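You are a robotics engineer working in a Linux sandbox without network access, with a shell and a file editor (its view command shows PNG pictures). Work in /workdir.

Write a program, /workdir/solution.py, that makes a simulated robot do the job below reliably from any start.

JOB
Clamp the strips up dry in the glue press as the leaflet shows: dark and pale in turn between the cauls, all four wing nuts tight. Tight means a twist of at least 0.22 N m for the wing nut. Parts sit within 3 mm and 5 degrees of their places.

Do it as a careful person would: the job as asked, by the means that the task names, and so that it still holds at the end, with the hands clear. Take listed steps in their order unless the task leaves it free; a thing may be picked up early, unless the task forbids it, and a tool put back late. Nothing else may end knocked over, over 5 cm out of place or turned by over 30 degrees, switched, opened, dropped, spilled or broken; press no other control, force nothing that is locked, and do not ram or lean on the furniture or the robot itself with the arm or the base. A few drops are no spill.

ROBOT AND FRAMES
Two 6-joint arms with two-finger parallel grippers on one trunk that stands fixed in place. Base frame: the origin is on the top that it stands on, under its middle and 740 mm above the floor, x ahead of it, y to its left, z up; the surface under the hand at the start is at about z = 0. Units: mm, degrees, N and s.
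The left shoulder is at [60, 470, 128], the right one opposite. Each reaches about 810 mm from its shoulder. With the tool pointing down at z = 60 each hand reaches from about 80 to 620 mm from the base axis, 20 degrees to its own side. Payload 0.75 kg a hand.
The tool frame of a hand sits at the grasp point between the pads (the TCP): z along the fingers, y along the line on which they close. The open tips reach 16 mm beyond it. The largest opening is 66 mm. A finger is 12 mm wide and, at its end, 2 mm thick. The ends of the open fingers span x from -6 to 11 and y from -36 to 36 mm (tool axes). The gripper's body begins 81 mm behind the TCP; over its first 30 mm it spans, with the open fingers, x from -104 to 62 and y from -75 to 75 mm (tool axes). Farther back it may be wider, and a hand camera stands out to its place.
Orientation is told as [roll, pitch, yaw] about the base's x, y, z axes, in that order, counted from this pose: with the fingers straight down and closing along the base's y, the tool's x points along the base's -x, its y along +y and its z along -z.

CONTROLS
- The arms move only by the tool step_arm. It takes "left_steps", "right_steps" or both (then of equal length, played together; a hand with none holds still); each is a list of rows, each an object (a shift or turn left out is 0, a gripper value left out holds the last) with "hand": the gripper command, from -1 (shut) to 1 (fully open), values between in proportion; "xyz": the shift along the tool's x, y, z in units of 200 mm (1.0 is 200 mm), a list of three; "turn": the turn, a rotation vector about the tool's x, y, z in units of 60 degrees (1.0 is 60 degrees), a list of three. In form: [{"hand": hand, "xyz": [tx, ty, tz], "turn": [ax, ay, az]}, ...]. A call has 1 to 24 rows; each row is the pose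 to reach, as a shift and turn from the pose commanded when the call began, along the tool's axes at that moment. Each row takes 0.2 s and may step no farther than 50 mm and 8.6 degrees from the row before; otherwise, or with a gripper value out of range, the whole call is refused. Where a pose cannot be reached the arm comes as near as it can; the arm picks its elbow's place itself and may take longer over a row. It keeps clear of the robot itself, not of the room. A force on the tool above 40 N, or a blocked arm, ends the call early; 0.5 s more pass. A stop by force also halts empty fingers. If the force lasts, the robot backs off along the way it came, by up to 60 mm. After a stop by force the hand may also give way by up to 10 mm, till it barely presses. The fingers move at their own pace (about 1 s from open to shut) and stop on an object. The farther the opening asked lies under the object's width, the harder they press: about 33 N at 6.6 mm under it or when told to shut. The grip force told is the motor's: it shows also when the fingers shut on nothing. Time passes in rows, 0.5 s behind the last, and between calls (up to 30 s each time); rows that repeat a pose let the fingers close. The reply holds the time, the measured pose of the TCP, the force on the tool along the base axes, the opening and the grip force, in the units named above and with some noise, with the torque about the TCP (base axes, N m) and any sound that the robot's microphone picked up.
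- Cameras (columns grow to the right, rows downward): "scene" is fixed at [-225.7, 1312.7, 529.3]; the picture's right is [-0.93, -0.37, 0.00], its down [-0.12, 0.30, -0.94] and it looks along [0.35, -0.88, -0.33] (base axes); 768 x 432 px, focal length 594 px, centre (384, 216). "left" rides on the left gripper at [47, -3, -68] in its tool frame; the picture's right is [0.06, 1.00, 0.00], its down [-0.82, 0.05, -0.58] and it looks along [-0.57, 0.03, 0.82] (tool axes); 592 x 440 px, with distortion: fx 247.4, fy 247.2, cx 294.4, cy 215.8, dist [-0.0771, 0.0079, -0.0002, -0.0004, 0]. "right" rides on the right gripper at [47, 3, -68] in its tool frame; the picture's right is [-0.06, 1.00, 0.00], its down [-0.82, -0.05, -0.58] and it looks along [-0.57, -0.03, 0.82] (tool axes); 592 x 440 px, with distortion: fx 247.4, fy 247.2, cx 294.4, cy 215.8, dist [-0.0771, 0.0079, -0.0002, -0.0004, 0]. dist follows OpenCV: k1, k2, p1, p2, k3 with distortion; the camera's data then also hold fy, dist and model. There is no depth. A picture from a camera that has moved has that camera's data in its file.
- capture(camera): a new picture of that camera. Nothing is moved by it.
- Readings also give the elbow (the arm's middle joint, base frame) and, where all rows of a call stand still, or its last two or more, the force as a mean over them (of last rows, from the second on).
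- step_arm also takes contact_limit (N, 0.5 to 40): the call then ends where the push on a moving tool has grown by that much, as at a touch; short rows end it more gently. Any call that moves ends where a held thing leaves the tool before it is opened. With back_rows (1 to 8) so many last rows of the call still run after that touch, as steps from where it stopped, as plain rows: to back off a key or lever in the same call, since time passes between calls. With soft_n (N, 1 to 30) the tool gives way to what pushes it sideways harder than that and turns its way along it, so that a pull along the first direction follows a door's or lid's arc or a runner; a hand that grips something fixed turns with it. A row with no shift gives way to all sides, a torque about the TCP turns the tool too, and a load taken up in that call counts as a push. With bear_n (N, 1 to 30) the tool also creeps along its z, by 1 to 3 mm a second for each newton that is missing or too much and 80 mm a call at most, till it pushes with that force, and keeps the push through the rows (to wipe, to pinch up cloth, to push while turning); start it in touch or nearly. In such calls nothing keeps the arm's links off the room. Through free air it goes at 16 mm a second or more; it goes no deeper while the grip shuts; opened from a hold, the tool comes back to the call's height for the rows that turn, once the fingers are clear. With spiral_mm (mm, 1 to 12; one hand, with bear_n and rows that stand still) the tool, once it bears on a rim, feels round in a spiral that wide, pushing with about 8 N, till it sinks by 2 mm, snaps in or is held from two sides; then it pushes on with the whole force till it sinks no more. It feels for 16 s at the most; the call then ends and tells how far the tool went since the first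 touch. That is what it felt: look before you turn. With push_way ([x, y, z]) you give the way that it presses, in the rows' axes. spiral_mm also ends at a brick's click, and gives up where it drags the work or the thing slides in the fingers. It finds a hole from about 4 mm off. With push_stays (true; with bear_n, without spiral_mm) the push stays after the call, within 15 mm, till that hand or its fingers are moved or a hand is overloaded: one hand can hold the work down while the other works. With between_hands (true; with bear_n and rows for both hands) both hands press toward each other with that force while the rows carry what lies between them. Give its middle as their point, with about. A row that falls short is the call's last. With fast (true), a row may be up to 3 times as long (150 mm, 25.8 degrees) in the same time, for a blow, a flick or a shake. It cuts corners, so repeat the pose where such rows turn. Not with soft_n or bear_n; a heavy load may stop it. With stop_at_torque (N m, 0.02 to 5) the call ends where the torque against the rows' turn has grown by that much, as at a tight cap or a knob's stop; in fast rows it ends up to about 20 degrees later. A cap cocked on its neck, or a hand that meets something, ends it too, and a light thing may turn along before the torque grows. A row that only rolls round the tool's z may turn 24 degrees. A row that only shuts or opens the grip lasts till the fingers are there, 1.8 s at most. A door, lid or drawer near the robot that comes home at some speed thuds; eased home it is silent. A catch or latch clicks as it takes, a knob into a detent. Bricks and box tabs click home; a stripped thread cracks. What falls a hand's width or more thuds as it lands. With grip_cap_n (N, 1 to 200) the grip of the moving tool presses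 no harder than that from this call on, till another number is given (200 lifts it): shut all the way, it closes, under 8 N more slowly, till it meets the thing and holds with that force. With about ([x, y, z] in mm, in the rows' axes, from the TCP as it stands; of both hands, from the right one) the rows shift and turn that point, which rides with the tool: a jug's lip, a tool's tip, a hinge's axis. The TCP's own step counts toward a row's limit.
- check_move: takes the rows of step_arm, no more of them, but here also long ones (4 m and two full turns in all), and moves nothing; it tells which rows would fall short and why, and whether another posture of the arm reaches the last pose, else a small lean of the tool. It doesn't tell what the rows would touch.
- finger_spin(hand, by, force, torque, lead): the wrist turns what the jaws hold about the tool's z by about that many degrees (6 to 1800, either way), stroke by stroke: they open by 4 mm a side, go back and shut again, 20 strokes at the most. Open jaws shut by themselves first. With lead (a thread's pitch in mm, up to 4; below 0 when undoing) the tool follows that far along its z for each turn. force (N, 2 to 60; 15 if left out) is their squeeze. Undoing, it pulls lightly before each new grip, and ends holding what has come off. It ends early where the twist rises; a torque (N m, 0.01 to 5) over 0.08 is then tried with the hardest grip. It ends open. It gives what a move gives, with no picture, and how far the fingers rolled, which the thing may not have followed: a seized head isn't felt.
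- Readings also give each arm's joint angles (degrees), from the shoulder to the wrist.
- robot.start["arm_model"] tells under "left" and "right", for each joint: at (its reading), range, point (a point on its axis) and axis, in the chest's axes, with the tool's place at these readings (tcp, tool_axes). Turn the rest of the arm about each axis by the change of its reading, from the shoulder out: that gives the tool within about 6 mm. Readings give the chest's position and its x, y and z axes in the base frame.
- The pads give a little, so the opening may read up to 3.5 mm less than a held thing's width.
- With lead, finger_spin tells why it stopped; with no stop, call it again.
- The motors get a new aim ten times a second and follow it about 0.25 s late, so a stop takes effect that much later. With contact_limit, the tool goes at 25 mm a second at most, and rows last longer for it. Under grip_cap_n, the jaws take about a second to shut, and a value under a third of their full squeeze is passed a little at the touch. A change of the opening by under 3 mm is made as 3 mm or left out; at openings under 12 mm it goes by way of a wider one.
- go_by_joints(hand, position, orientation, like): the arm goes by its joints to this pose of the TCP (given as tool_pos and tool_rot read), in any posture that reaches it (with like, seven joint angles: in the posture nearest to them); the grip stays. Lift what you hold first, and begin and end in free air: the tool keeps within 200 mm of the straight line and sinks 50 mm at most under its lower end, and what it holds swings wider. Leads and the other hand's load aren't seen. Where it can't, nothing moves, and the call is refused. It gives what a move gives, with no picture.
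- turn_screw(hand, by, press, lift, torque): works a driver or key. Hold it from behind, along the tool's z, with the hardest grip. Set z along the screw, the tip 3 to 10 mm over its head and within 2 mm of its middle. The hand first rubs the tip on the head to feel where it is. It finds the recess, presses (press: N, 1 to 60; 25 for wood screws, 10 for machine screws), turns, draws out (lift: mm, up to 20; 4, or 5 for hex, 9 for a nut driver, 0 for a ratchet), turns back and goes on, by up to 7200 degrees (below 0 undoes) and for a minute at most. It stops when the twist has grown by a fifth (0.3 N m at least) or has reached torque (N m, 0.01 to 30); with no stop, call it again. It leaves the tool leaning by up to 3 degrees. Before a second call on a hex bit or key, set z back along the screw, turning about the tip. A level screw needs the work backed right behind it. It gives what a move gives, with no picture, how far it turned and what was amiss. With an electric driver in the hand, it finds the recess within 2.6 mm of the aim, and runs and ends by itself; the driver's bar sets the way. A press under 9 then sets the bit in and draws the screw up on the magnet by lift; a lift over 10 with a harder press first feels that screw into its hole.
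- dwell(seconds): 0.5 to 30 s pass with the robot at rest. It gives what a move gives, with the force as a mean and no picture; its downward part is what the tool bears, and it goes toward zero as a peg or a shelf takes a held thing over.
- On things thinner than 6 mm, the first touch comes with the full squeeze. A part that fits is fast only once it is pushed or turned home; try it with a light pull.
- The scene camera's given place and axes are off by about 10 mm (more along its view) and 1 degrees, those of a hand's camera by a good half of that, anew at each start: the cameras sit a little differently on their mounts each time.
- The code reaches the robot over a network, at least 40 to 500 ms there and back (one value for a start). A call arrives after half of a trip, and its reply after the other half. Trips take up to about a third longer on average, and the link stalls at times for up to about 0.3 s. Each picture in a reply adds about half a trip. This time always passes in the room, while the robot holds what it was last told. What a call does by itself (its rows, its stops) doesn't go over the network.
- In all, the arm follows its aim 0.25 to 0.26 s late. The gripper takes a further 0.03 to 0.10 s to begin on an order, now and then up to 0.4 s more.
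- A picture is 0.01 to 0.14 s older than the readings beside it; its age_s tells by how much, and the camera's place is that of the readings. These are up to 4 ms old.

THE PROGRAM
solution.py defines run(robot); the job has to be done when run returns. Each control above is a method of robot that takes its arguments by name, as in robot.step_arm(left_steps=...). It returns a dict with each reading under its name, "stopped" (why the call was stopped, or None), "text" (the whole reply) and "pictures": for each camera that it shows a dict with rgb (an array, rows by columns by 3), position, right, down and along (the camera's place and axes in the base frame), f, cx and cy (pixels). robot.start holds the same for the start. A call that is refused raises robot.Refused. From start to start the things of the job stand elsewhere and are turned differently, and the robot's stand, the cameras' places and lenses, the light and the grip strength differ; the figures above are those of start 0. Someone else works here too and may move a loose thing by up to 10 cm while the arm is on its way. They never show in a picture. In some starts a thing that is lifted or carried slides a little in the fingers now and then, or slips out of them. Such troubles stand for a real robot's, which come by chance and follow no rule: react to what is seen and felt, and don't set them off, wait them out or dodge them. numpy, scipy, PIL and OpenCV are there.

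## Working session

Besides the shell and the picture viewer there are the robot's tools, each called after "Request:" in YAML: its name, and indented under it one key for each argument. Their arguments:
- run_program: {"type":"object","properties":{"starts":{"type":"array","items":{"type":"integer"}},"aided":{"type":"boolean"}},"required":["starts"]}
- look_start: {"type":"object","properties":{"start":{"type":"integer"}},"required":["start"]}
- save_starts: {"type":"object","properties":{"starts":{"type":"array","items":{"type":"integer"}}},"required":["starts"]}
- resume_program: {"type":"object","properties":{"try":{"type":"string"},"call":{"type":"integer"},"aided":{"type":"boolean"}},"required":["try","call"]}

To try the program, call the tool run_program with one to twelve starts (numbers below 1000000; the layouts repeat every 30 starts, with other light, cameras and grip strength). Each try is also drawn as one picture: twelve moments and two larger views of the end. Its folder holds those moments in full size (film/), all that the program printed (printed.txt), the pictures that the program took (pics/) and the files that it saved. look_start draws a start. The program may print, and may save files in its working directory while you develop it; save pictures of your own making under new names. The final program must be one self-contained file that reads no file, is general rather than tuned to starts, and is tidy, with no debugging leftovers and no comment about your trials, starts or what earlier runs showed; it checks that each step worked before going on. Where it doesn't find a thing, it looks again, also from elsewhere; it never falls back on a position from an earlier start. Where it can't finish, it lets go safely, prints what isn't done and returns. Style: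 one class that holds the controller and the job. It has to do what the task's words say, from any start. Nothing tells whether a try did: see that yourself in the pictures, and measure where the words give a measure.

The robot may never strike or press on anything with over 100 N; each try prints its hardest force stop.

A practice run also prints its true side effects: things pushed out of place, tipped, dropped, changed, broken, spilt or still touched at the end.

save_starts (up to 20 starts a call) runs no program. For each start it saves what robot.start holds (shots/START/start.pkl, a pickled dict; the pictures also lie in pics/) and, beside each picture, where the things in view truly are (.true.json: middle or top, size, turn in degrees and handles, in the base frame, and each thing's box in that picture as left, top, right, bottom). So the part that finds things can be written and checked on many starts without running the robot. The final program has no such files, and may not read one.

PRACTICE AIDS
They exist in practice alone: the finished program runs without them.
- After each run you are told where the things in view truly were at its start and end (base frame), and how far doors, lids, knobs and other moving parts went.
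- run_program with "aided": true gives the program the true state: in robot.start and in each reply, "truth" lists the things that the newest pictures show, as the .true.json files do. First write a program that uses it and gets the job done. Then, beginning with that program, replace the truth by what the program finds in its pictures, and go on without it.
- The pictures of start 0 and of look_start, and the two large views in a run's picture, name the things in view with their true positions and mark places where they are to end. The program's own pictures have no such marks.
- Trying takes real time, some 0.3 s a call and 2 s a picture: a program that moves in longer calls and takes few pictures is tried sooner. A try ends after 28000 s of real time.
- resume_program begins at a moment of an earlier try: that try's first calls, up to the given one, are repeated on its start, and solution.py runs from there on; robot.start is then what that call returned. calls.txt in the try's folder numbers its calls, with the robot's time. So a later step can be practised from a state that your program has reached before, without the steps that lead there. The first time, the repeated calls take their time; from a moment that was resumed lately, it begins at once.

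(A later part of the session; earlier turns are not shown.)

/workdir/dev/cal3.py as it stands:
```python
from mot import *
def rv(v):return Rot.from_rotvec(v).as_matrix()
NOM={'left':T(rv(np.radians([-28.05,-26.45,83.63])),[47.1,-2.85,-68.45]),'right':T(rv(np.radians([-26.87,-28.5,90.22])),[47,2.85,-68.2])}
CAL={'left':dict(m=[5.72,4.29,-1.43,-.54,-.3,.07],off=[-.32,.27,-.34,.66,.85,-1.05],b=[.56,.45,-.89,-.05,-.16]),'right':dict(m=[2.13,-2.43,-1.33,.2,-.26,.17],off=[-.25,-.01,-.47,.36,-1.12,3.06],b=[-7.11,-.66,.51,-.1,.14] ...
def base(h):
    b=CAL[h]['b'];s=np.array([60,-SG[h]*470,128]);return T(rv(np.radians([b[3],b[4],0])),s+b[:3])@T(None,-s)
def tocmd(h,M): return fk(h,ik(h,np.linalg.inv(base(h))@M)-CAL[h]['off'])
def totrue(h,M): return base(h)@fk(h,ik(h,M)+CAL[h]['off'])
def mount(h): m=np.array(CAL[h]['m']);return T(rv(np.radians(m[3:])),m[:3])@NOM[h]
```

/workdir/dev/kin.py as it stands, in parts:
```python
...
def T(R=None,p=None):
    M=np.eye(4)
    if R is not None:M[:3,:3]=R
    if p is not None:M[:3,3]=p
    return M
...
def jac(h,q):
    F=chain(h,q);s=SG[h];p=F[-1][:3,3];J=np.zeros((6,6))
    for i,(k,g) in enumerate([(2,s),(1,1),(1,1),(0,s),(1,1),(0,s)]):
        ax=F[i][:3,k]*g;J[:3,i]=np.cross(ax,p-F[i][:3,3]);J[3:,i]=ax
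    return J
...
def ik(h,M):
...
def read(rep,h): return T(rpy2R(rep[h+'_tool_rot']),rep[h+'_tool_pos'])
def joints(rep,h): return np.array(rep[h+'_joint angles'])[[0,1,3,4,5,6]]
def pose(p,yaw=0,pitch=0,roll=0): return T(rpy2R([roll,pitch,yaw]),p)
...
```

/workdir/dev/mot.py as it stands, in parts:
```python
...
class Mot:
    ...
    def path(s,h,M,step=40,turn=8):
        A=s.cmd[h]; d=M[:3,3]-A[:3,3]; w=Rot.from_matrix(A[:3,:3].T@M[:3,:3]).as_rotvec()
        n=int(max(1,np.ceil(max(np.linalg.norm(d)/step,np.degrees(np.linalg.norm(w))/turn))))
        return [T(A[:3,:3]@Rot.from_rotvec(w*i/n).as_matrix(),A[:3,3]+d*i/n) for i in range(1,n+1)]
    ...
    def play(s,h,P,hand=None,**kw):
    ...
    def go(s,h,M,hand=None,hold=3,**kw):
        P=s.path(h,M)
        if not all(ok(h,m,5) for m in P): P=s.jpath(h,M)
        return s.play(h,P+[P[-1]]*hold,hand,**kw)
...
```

View /workdir/v/m.png

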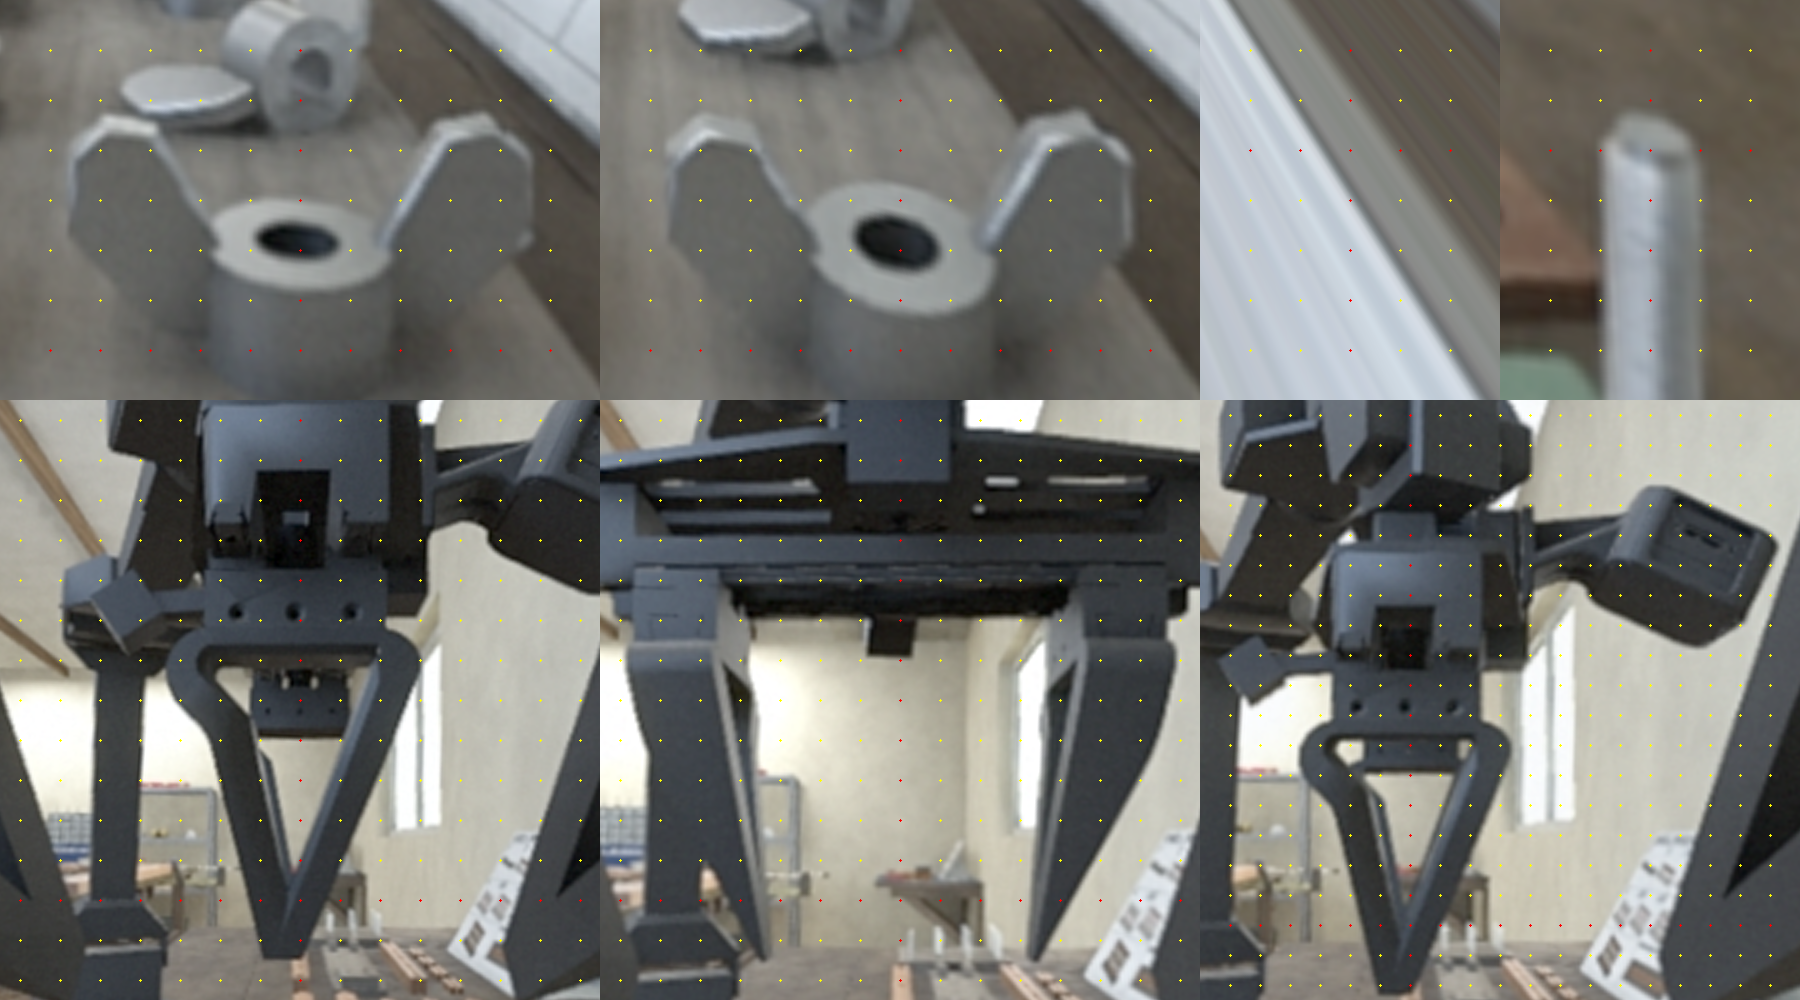

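```bash
cd /workdir
cat > solution.py <<'E'
import sys; sys.path.insert(0,'/workdir/dev')
from cal3 import *
def run(robot):
    c=Mot(robot);out=[]
    h='right'
    c.go('left',pose([300,420,260]))
    for M in (pose([300,-40,185],60),pose([330,-330,120],0)):
        c.go(h,M,hold=4);q0=ik(h,M)
        def st(dq,hold=2,tag=''):
            r=c.play(h,[fk(h,q0+dq)]*hold);out.append((tag,dq.copy(),ik(h,read(r,h))-q0,joints(r,h)-q0,r[h+'_wrist_force'],r[h+'_ft_torque'],r['t']))
        st(-np.ones(6)*2,4,'pre');st(-np.ones(6),4,'pre')
        for a in list(np.arange(-.9,1.01,.1))+list(np.arange(.9,-1.01,-.1)): st(np.ones(6)*a,2,'stair')
        st(np.ones(6),1,'creep')
        for i in range(5): st(np.ones(6),1,'creep')
    pickle.dump(out,open('out.pkl','wb'))
    c.go(h,pose([330,-330,40],0));print(read(c.last,h)[:3,3])
    r=c.play(h,c.path(h,pose([330,-330,0],0),5),contact_limit=4);print(r['text'])
    for i in range(2):
        r=robot.step_arm(right_steps=[dict(xyz=[0,0,0])]*3);print(r['right_tool_pos'],r['right_wrist_force'])
    r=robot.step_arm(right_steps=[dict(xyz=[0,0,-.2])]*4);print(r['right_tool_pos'],r['right_tool_rot'],r['right_wrist_force'])
    r=robot.go_by_joints(hand='right',position=[330,-330,150],orientation=[0,0,0]);print(r['text'])
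E
```

```text
(no output)
```

Request:
run_program:
  starts: [3]
  aided: true

```text
start 3: the program ran to its end; ended at 126 s after 105 calls; force stops 0; side effects: none; picture: runs/006_start3/film.png
truly, at the start (base frame, mm): green caul middle [307.0, 190.0, 6.0], turned -2.0 degrees; dark strip middle [331.0, 254.0, 5.0], turned 1.0 degrees; pale strip middle [338.0, -260.0, 5.0], turned 0.0 degrees; dark strip middle [272.0, 341.0, 5.0], turned -173.0 degrees; pale strip middle [384.0, -321.0, 5.0], turned 178.0 degrees; dark strip middle [301.0, 524.0, 5.0], turned 173.0 degrees; pale strip middle [540.0, -426.0, 5.0], turned -21.0 degrees; green caul middle [331.0, -194.0, 6.0], turned -1.0 degrees; cross batten middle [392.0, 71.0, 8.0], turned -73.0 degrees; cross batten middle [379.0, -88.0, 8.0], turned -98.0 degrees; guide pin middle [498.0, 140.0, 54.0], turned -90.0 degrees; guide pin middle [498.0, -140.0, 54.0], turned -90.0 degrees; wide washer middle [470.0, 93.0, 28.0], turned -90.0 degrees; wide washer middle [470.0, 31.0, 28.0], turned -90.0 degrees; wide washer middle [470.0, -31.0, 28.0], turned -90.0 degrees; wide washer middle [470.0, -93.0, 28.0], turned -90.0 degrees
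truly, at the end (base frame, mm): green caul middle [307.0, 190.0, 6.0], turned -2.0 degrees; dark strip middle [331.0, 254.0, 5.0], turned 1.0 degrees; pale strip middle [338.0, -260.0, 5.0], turned 0.0 degrees; dark strip middle [272.0, 341.0, 5.0], turned -173.0 degrees; pale strip middle [384.0, -321.0, 5.0], turned 178.0 degrees; dark strip middle [301.0, 524.0, 5.0], turned 173.0 degrees; pale strip middle [540.0, -426.0, 5.0], turned -21.0 degrees; green caul middle [331.0, -194.0, 6.0], turned -1.0 degrees; cross batten middle [392.0, 71.0, 8.0], turned -73.0 degrees; cross batten middle [379.0, -88.0, 8.0], turned -98.0 degrees; guide pin middle [498.0, 140.0, 54.0], turned -90.0 degrees; guide pin middle [498.0, -140.0, 54.0], turned -90.0 degrees; wide washer middle [470.0, 93.0, 28.0], turned -90.0 degrees; wide washer middle [470.0, 31.0, 28.0], turned -90.0 degrees; wide washer middle [470.0, -31.0, 28.0], turned -90.0 degrees; wide washer middle [470.0, -93.0, 28.0], turned -90.0 degrees
t_wrist_force: [-0.1, 0.2, 0.3]
left_ft_torque: [0.0, 0.01, 0.04]
left_width: 66.0
left_grasp_force: 0.2
left_joint angles: [10.8, -21.6, 0.0, 106.1, 0.9, 95.5, 11.0]
left_elbow: [6.0, 479.9, 429.0]
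right_tool_pos: [333.1, -324.8, 16.9]
right_tool_rot: [0.8, -0.6, -0.2]
right_wrist_force: [0.3, 0.0, 0.3]
right_ft_torque: [-0.09, -0.02, 0.01]
right_width: 66.0
right_grasp_force: 0.1
right_joint angles: [27.7, 5.3, 0.0, 127.7, 0.6, 46.2, 27.5]
right_elbow: [137.1, -430.0, 421.0]
right joints allow a turn about the tool's z of: [140.0, -200.0]
chest position: [-0.2, 0.0, 128.0]
chest axes: [[1.0, 0.0, 0.0], [0.0, 1.0, 0.0], [0.0, 0.0, 1.0]]
stopped in row 8 (right hand): the force on the tool changed by as much as was asked; the commanded pose now lies on the row's line, as far along as the tool got
t: 120.5
left_tool_pos: [298.9, 421.0, 257.8]
left_tool_rot: [-0.9, 0.1, 0.1]
left_wrist_force: [-0.1, 0.2, 0.3]
left_ft_torque: [0.0, 0.01, 0.04]
left_width: 66.0
left_grasp_force: 0.2
left_joint angles: [10.8, -21.6, 0.0, 106.1, 0.9, 95.5, 11.0]
left_elbow: [6.0, 479.9, 429.0]
right_tool_pos: [333.1, -324.8, 16.9]
right_tool_rot: [0.8, -0.6, -0.2]
right_wrist_force: [0.3, 0.0, 0.3]
right_ft_torque: [-0.09, -0.02, 0.01]
right_width: 66.0
right_grasp_force: 0.1
right_joint angles: [27.7, 5.3, 0.0, 127.7, 0.6, 46.2, 27.5]
right_elbow: [137.1, -430.0, 421.0]
right joints allow a turn about the tool's z of: [140.0, -200.0]
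chest position: [-0.2, 0.0, 128.0]
chest axes: [[1.0, 0.0, 0.0], [0.0, 1.0, 0.0], [0.0, 0.0, 1.0]]
stopped in row 8 (right hand): the force on the tool changed by as much as was asked; the commanded pose now lies on the row's line, as far along as the tool got
[333.1, -324.8, 17.0] [0.2, 0.0, -0.3]
[333.1, -324.8, 17.0] [0.5, -0.4, -0.6]
[328.7, -327.0, 50.7] [0.3, 0.5, -0.1] [-1.8, 0.5, -5.2]
t: 125.9
left_tool_pos: [298.9, 421.0, 257.8]
left_tool_rot: [-0.9, 0.1, 0.1]
left_wrist_force: [-0.5, 0.4, -0.5]
left_ft_torque: [-0.01, 0.01, -0.02]
left_width: 66.0
left_grasp_force: 0.1
left_joint angles: [10.8, -21.6, 0.0, 106.1, 0.9, 95.5, 11.0]
left_elbow: [6.0, 479.9, 429.0]
right_tool_pos: [324.6, -330.6, 139.0]
right_tool_rot: [-0.8, 1.6, 0.2]
right_wrist_force: [-0.4, 1.3, -5.3]
right_ft_torque: [0.04, -0.01, 0.04]
right_width: 66.0
right_grasp_force: 0.1
right_joint angles: [27.7, -7.3, 0.0, 115.7, 0.1, 73.5, 27.4]
right_elbow: [77.9, -460.1, 432.9]
chest position: [-0.2, 0.0, 128.0]
chest axes: [[1.0, 0.0, 0.0], [0.0, 1.0, 0.0], [0.0, 0.0, 1.0]]
```

```bash
cd /workdir/dev; python3 - <<'E'
import pickle,numpy as np
import matplotlib
E
python3 - <<'E'
import pickle,numpy as np
from kin import *
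np.set_printoptions(precision=2,suppress=True,linewidth=200)
o=pickle.load(open('../runs/006_start3/out.pkl','rb'))
n=len(o)//2
for k,M in enumerate((pose([300,-40,185],60),pose([330,-330,120],0))):
    J=jac('right',ik('right',M));J[:3]/=1000
    for i,(tag,dq,q,qj,f,t,tt) in enumerate(o[k*n:k*n+n]):
        if k==0 or i%3==0: print(tag[:2],'%5.2f'%dq[0],'lag',q-dq,'tau',J.T@np.r_[f,t],'%.1f'%tt)
E
```

```text
pr -2.00 lag [ 0.22  0.95  0.17 -0.25  0.55  0.43] tau [-0.54  2.23  1.99 -0.12  0.55  0.1 ] 7.3
pr -1.00 lag [-0.3  -0.1  -0.37 -0.16 -0.04 -0.56] tau [-0.2  -1.19 -1.7  -0.18 -0.95 -0.1 ] 8.8
st -0.90 lag [-0.25 -0.23 -0.18 -0.29 -0.19 -0.11] tau [-0.25 -1.85 -2.43 -0.15 -1.21  0.01] 9.9
st -0.80 lag [-0.25 -0.33  0.09 -0.3  -0.07 -0.1 ] tau [-0.26  0.14  1.07 -0.23  0.86 -0.13] 11.0
st -0.70 lag [-0.24 -0.28 -0.07 -0.41  0.25 -0.11] tau [-0.36  0.63  2.42 -0.27  1.84 -0.1 ] 12.2
st -0.60 lag [-0.24 -0.24 -0.26 -0.51  0.01 -0.1 ] tau [ 0.17 -0.62 -0.03 -0.02  0.31 -0.08] 13.3
st -0.50 lag [-0.19 -0.29 -0.18 -0.51  0.17 -0.05] tau [-0.02 -0.02  1.04 -0.08  0.93 -0.  ] 14.5
st -0.40 lag [-0.15 -0.21 -0.13 -0.41  0.25 -0.1 ] tau [ 0.17  0.67  2.3  -0.08  1.73 -0.08] 15.6
st -0.30 lag [-0.23 -0.15 -0.25 -0.51  0.21 -0.08] tau [-0.18 -1.2  -0.21 -0.2   0.55 -0.09] 16.7
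st -0.20 lag [-0.19 -0.28 -0.07 -0.61 -0.24 -0.03] tau [-0.32 -1.05 -0.86 -0.24 -0.25 -0.1 ] 17.9
st -0.10 lag [-0.18  0.03 -0.17 -0.4   0.44 -0.01] tau [ 0.02  0.04  1.27 -0.09  1.23 -0.03] 19.1
st -0.00 lag [-0.3  -0.03 -0.02 -0.41 -0.34 -0.13] tau [-0.43 -1.77 -2.61 -0.29 -1.34 -0.09] 20.2
st  0.10 lag [-0.22 -0.2   0.1  -0.5  -0.19 -0.14] tau [-0.18 -2.1  -2.78 -0.11 -1.33  0.01] 21.3
st  0.20 lag [-0.3  -0.25 -0.08 -0.19  0.23 -0.3 ] tau [ 0.04  0.44  1.85  0.01  1.43 -0.08] 22.4
st  0.30 lag [-0.24 -0.34 -0.15 -0.29 -0.01 -0.24] tau [ 0.05 -0.93 -0.62 -0.05 -0.11 -0.14] 23.6
st  0.40 lag [-0.27 -0.34 -0.26 -0.39 -0.09 -0.17] tau [-0.42 -2.25 -2.17 -0.27 -0.66 -0.13] 24.7
st  0.50 lag [-0.36 -0.53 -0.12 -0.19 -0.15 -0.34] tau [ 0.44 -1.47 -0.98  0.06 -0.12 -0.08] 25.8
st  0.60 lag [-0.3  -0.65  0.29 -0.28 -0.45 -0.28] tau [-0.59 -1.41 -1.85 -0.34 -0.87 -0.12] 27.0
st  0.70 lag [-0.16 -0.16  0.13 -0.34  0.32 -0.13] tau [-0.04  1.31  3.93 -0.04  2.87 -0.11] 28.1
st  0.80 lag [-0.21 -0.17 -0.05 -0.34  0.11 -0.18] tau [-0.44 -0.15  0.55 -0.27  0.67 -0.11] 29.2
st  0.90 lag [-0.26 -0.16 -0.07 -0.34  0.12 -0.31] tau [-0.54  0.45  2.1  -0.31  1.64 -0.09] 30.3
st  1.00 lag [-0.2  -0.2  -0.04 -0.43 -0.27 -0.26] tau [-0.15 -1.01 -2.02 -0.14 -1.25 -0.1 ] 31.5
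st  0.90 lag [-0.1  -0.08  0.06 -0.32  0.21 -0.15] tau [-0.1   0.96  2.44 -0.14  1.69 -0.05] 32.6
st  0.80 lag [ 0.02 -0.03  0.26 -0.23 -0.15 -0.04] tau [-0.52 -0.35 -0.33 -0.16 -0.04 -0.02] 33.7
st  0.70 lag [ 0.11  0.11  0.28 -0.13  0.19  0.05] tau [0.   1.41 2.61 0.   1.72 0.02] 34.8
st  0.60 lag [ 0.21  0.22  0.34 -0.23  0.03  0.24] tau [-0.36  0.69  0.88 -0.02  0.5   0.05] 36.0
st  0.50 lag [ 0.31  0.3  -0.08 -0.14  0.48  0.34] tau [0.08 1.72 3.3  0.14 2.04 0.1 ] 37.0
st  0.40 lag [ 0.4   0.39 -0.02 -0.24  0.42  0.41] tau [0.12 1.76 3.04 0.13 1.78 0.09] 38.2
st  0.30 lag [ 0.26  0.55 -0.16 -0.16  0.21  0.27] tau [0.26 0.68 0.82 0.11 0.32 0.14] 39.3
st  0.20 lag [ 0.32  0.66 -0.15 -0.26  0.39  0.31] tau [-0.1   1.46  1.93  0.03  0.92  0.08] 40.4
st  0.10 lag [ 0.22  0.69  0.08 -0.08  0.03  0.22] tau [ 0.39  0.27 -1.08  0.12 -1.11  0.12] 41.6
st  0.00 lag [ 0.3   0.86  0.03 -0.18  0.32  0.29] tau [0.26 1.53 1.25 0.19 0.24 0.12] 42.7
st -0.10 lag [ 0.35  0.96 -0.08 -0.19  0.02  0.23] tau [ 0.25  1.26 -0.59  0.19 -1.25  0.02] 43.8
st -0.20 lag [ 0.35  0.99  0.09 -0.09  0.33  0.23] tau [0.09 2.06 2.2  0.09 0.82 0.12] 44.9
st -0.30 lag [0.32 1.14 0.03 0.01 0.34 0.2 ] tau [-0.01  1.84  1.82  0.13  0.63  0.11] 46.0
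st -0.40 lag [0.38 1.16 0.16 0.01 0.38 0.25] tau [ 0.04  1.73  0.78  0.13 -0.21  0.12] 47.2
st -0.50 lag [ 0.44  1.21  0.3  -0.2   0.11  0.3 ] tau [ 0.28  2.    0.5   0.23 -0.61  0.11] 48.3
st -0.60 lag [ 0.4   1.33  0.03 -0.1   0.35  0.26] tau [0.51 2.47 2.   0.31 0.43 0.12] 49.4
st -0.70 lag [ 0.4   1.18  0.08 -0.21  0.04  0.25] tau [ 0.28  0.78 -1.16  0.16 -1.43  0.07] 50.5
st -0.80 lag [ 0.39  1.22  0.25 -0.11  0.04  0.34] tau [-0.    1.12 -0.85  0.06 -1.36  0.1 ] 51.6
st -0.90 lag [ 0.22  1.33  0.1  -0.    0.27  0.17] tau [0.42 2.21 1.47 0.29 0.05 0.09] 52.8
st -1.00 lag [ 0.35  1.27  0.21 -0.21  0.12  0.29] tau [-0.15  1.6   0.16  0.02 -0.7   0.11] 53.9
cr  1.00 lag [-0.03 -0.1  -1.29 -0.34  0.47 -0.17] tau [-0.28 -1.75 -1.32 -0.23 -0.29 -0.12] 54.8
cr  1.00 lag [-0.05 -0.01 -1.11 -0.23  0.5  -0.18] tau [-0.22 -1.47 -0.7  -0.16  0.1  -0.09] 55.7
cr  1.00 lag [-0.05 -0.01 -1.07 -0.23  0.46 -0.18] tau [ 0.13 -1.04 -0.37 -0.02  0.2  -0.12] 56.6
cr  1.00 lag [-0.04  0.06 -1.15 -0.23  0.56 -0.17] tau [-0.32 -0.95 -0.11 -0.22  0.38 -0.08] 57.6
cr  1.00 lag [-0.05  0.04 -1.09 -0.23  0.53 -0.18] tau [-0.11 -0.71 -0.04 -0.14  0.33 -0.09] 58.5
cr  1.00 lag [-0.05  0.01 -1.01 -0.23  0.47 -0.18] tau [-0.17 -0.78 -0.02 -0.13  0.38 -0.1 ] 59.4
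pr -2.00 lag [-0.34  0.29  0.81  1.01  0.04 -0.53] tau [0.12 1.65 1.73 0.22 0.06 0.1 ] 64.0
st -0.80 lag [-0.66 -0.52 -0.16  0.51 -0.23 -0.79] tau [-0.04 -0.81 -0.75 -0.1  -0.05 -0.1 ] 67.8
st -0.50 lag [-0.43 -0.51 -0.17  0.56 -0.19 -0.57] tau [-0.09 -0.85 -0.89 -0.14 -0.15 -0.1 ] 71.2
st -0.20 lag [-0.35 -0.63 -0.09  0.68 -0.24 -0.54] tau [ 0.16 -1.06 -1.22  0.13 -0.19  0.05] 74.6
st  0.10 lag [-0.38 -0.57 -0.26  0.42 -0.28 -0.58] tau [-0.09 -0.89 -1.16 -0.13 -0.23 -0.09] 78.0
st  0.40 lag [-0.36 -0.5  -0.27  0.47 -0.18 -0.59] tau [-0.31 -1.01 -1.42 -0.29 -0.29 -0.12] 81.4
st  0.70 lag [-0.3  -0.34 -0.39  0.44 -0.   -0.43] tau [-0.03 -0.68 -1.05 -0.06 -0.37 -0.09] 84.8
st  1.00 lag [-0.34 -0.45 -0.4   0.56 -0.08 -0.43] tau [-0.11 -0.81 -1.16 -0.15 -0.28 -0.01] 88.2
st  0.70 lag [-0.11 -0.07  0.03  0.91  0.08 -0.21] tau [0.3  0.08 0.92 0.33 0.44 0.11] 91.6
st  0.40 lag [0.18 0.24 0.27 0.67 0.14 0.17] tau [0.15 0.64 0.86 0.23 0.09 0.1 ] 95.2
st  0.10 lag [ 0.04  0.39  0.49  0.55 -0.25 -0.01] tau [ 0.04  0.99  0.47  0.   -0.26  0.01] 98.6
st -0.20 lag [0.04 0.51 0.49 0.79 0.   0.02] tau [0.26 1.6  1.84 0.3  0.17 0.11] 102.0
st -0.50 lag [ 0.08  0.44  0.55  0.74  0.07 -0.21] tau [0.12 1.54 1.3  0.16 0.01 0.1 ] 105.3
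st -0.80 lag [ 0.23  0.44  0.56  0.61  0.14 -0.2 ] tau [0.35 1.35 1.8  0.37 0.4  0.08] 108.7
cr  1.00 lag [-0.43 -0.31 -0.46  0.26 -0.24 -0.8 ] tau [-0.15 -0.97 -1.49 -0.31 -0.43 -0.16] 111.9
cr  1.00 lag [-0.41 -0.16 -0.37  0.32 -0.17 -0.71] tau [-0.12 -1.11 -1.33 -0.22 -0.3  -0.08] 114.6Traceback (most recent call last):
  File "<stdin>", line 2, in <module>
ModuleNotFoundError: No module named 'matplotlib'
```

```bash
cd /workdir; ls; ls dev runs; wc -l dev/*.py
```

```text
dev
pics
runs
shots
solution.py
start0
v
dev:
004_start0_C.pkl
004_start0_C2.pkl
004_start3_C.pkl
004_start3_C2.pkl
__pycache__
boxpose.py
cal3.py
fing.pkl
kin.py
mot.py
t1.py
t10.py
t2.py
t3.py
t4.py
t5.py
t6.py
t7.py
t8.py
t9.py
vis.py

runs:
002_start1
003_start0
004_start0
004_start3
005_start3
006_start3
   28 dev/boxpose.py
    9 dev/cal3.py
   48 dev/kin.py
   36 dev/mot.py
   12 dev/t1.py
   18 dev/t10.py
   13 dev/t2.py
   14 dev/t3.py
   24 dev/t4.py
   64 dev/t5.py
   33 dev/t6.py
   32 dev/t7.py
   25 dev/t8.py
   31 dev/t9.py
  122 dev/vis.py
  509 total
```

```bash
cd /workdir/dev; cat kin.py mot.py boxpose.py cal3.py
```

```text
import numpy as np
from scipy.spatial.transform import Rotation as Rot
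R0=np.diag([-1.,1,-1])
def rpy2R(r): return Rot.from_euler('xyz',r,degrees=True).as_matrix()@R0
def R2rpy(R): return Rot.from_matrix(R@R0).as_euler('xyz',degrees=True)
def rx(a):c,s=np.cos(a),np.sin(a);return np.array([[1,0,0],[0,c,-s],[0,s,c]])
def ry(a):c,s=np.cos(a),np.sin(a);return np.array([[c,0,s],[0,1,0],[-s,0,c]])
def rz(a):c,s=np.cos(a),np.sin(a);return np.array([[c,-s,0],[s,c,0],[0,0,1]])
def T(R=None,p=None):
    M=np.eye(4)
    if R is not None:M[:3,:3]=R
    if p is not None:M[:3,3]=p
    return M
SG={'left':-1,'right':1}
TOOL=np.array([[0,0,1.],[0,1,0],[-1,0,0]])
def chain(h,q):
    s=SG[h];a=np.radians(q)
    F=[T(rz(s*a[0]),[60,-s*470,128])]
    F.append(F[-1]@T(ry(a[1])))
    F.append(F[-1]@T(ry(a[2]-np.pi/2),[60,0,300]))
    F.append(F[-1]@T(rx(s*a[3]),[300,0,0]))
    F.append(F[-1]@T(ry(a[4])))
    F.append(F[-1]@T(rx(s*a[5])))
    F.append(F[-1]@T(TOOL,[200,0,0]))
    return F
def fk(h,q): return chain(h,q)[-1]
def jac(h,q):
    F=chain(h,q);s=SG[h];p=F[-1][:3,3];J=np.zeros((6,6))
    for i,(k,g) in enumerate([(2,s),(1,1),(1,1),(0,s),(1,1),(0,s)]):
        ax=F[i][:3,k]*g;J[:3,i]=np.cross(ax,p-F[i][:3,3]);J[3:,i]=ax
    return J
L1=np.hypot(60,300);A1=np.arctan2(60,300)
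def ik(h,M):
    s=SG[h];w=M[:3,3]-200*M[:3,2]-[60,-s*470,128]
    az=np.arctan2(w[1],w[0]);r=np.hypot(w[0],w[1]);d=np.hypot(r,w[2])
    c=(d*d-L1*L1-300**2)/(2*L1*300)
    if abs(c)>1:return None
    b=np.arccos(c);up=np.arctan2(r,w[2])-np.arctan2(300*np.sin(b),L1+300*np.cos(b))
    q2=up-A1;q3=b+A1
    W=(rz(az)@ry(q2+q3-np.pi/2)).T@M[:3,:3]@TOOL.T
    q5=np.arccos(np.clip(W[0,0],-1,1));q4=np.arctan2(W[1,0],-W[2,0]);q6=np.arctan2(W[0,1],W[0,2])
    return np.degrees([s*az,q2,q3,s*q4,q5,s*q6])
def read(rep,h): return T(rpy2R(rep[h+'_tool_rot']),rep[h+'_tool_pos'])
def joints(rep,h): return np.array(rep[h+'_joint angles'])[[0,1,3,4,5,6]]
def pose(p,yaw=0,pitch=0,roll=0): return T(rpy2R([roll,pitch,yaw]),p)
def ok(h,M,m=14):
    q=ik(h,M)
    return q is not None and q[2]>11.3+m and abs(q[5])<172 and q[4]<123 and -100<q[1]<68 and q[2]<170
from kin import *
import pickle,time
H=('left','right')
class Mot:
    def __init__(s,robot):
        s.r=robot; s.last=robot.start; s.log=[]
        s.cmd={h:read(s.last,h) for h in H}
    def path(s,h,M,step=40,turn=8):
        A=s.cmd[h]; d=M[:3,3]-A[:3,3]; w=Rot.from_matrix(A[:3,:3].T@M[:3,:3]).as_rotvec()
        n=int(max(1,np.ceil(max(np.linalg.norm(d)/step,np.degrees(np.linalg.norm(w))/turn))))
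        return [T(A[:3,:3]@Rot.from_rotvec(w*i/n).as_matrix(),A[:3,3]+d*i/n) for i in range(1,n+1)]
    def jpath(s,h,M):
        a=ik(h,s.cmd[h]);b=ik(h,M)
        for n in range(1,200):
            P=[s.cmd[h]]+[fk(h,a+(b-a)*i/n) for i in range(1,n+1)]
            if all(np.linalg.norm(x[:3,3]-y[:3,3])<40 and Rot.from_matrix(x[:3,:3].T@y[:3,:3]).magnitude()<np.radians(8) for x,y in zip(P,P[1:])): return P[1:]
    def play(s,h,P,hand=None,**kw):
        for k in range(0,len(P),24):
            Ai=np.linalg.inv(s.cmd[h]);rows=[]
            for M in P[k:k+24]:
                D=Ai@M
                rows.append(dict(xyz=list(D[:3,3]/200),turn=list(Rot.from_matrix(D[:3,:3]).as_rotvec(degrees=True)/60)))
                if hand is not None: rows[-1]['hand']=hand
            s.last=s.r.step_arm(**{h+'_steps':rows},**kw); s.cmd[h]=P[k:k+24][-1]
            s.log.append(dict(kind='move',h=h,cmd=s.cmd[h],rep={a:b for a,b in s.last.items() if a not in('truth','pictures')}))
            if s.last['stopped'] or 'reach' in s.last['text']: print('!!',s.last['text'])
        return s.last
    def go(s,h,M,hand=None,hold=3,**kw):
        P=s.path(h,M)
        if not all(ok(h,m,5) for m in P): P=s.jpath(h,M)
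        return s.play(h,P+[P[-1]]*hold,hand,**kw)
    def cap(s,c,tag=''):
        r=s.r.capture(camera=c)
        s.log.append(dict(kind='pic',h=c,pic=r['pictures'][c],rep={a:b for a,b in s.last.items() if a not in('truth','pictures')},cmd=s.cmd.get(c),truth=r.get('truth'),tag=tag))
        return r['pictures'][c]
    def save(s): pickle.dump(s.log,open('log.pkl','wb'))
from kin import *
import pickle,sys,cv2
from scipy.optimize import least_squares
np.set_printoptions(precision=2,suppress=True,linewidth=170)
def camT(p): 
    R=np.array([p['right'],p['down'],p['along']]).T
    return T(Rot.from_matrix(R).as_matrix(),p['position'])
def proj(p,C,X):
    Y=(X-C[:3,3])@C[:3,:3];x=Y[...,0]/Y[...,2];y=Y[...,1]/Y[...,2];r=x*x+y*y;k1,k2,p1,p2,k3=p['dist']
    g=1+k1*r+k2*r*r
    return np.stack([p['cx']+p['f']*(x*g+2*p1*x*y+p2*(r+2*x*x)),p['cy']+p['fy']*(y*g+p1*(r+2*y*y)+2*p2*x*y)],-1)
def ex(v): return T(Rot.from_rotvec(v[3:]).as_matrix(),v[:3])
def lg(M): return np.r_[M[:3,3],Rot.from_matrix(M[:3,:3]).as_rotvec()]
if __name__=='__main__':
  L=pickle.load(open(sys.argv[1],'rb'))
  e=[x for x in L if x['kind']=='pic' and x['tag']=='cal'][0]
  print(e['truth'][:3])
  # command vs read
  for h in('left','right'):
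    D=[];prev=None
    for x in L:
        if x['kind']=='pic' and x['h']==h and x['tag']=='cal':
            qc=ik(h,x['cmd']);q=joints(x['rep'],h)
            if prev is not None: D.append(np.r_[qc-prev,q-qc])
            prev=qc
    D=np.array(D)
    for j in range(6):
        print(h,j,'pos: %.2f+-%.2f'%(D[D[:,j]>3,6+j].mean(),D[D[:,j]>3,6+j].std()),'neg: %.2f+-%.2f'%(D[D[:,j]<-3,6+j].mean(),D[D[:,j]<-3,6+j].std()))
from mot import *
def rv(v):return Rot.from_rotvec(v).as_matrix()
NOM={'left':T(rv(np.radians([-28.05,-26.45,83.63])),[47.1,-2.85,-68.45]),'right':T(rv(np.radians([-26.87,-28.5,90.22])),[47,2.85,-68.2])}
CAL={'left':dict(m=[5.72,4.29,-1.43,-.54,-.3,.07],off=[-.32,.27,-.34,.66,.85,-1.05],b=[.56,.45,-.89,-.05,-.16]),'right':dict(m=[2.13,-2.43,-1.33,.2,-.26,.17],off=[-.25,-.01,-.47,.36,-1.12,3.06],b=[-7.11,-.66,.51,-.1,.14])}
def base(h):
    b=CAL[h]['b'];s=np.array([60,-SG[h]*470,128]);return T(rv(np.radians([b[3],b[4],0])),s+b[:3])@T(None,-s)
def tocmd(h,M): return fk(h,ik(h,np.linalg.inv(base(h))@M)-CAL[h]['off'])
def totrue(h,M): return base(h)@fk(h,ik(h,M)+CAL[h]['off'])
def mount(h): m=np.array(CAL[h]['m']);return T(rv(np.radians(m[3:])),m[:3])@NOM[h]
```

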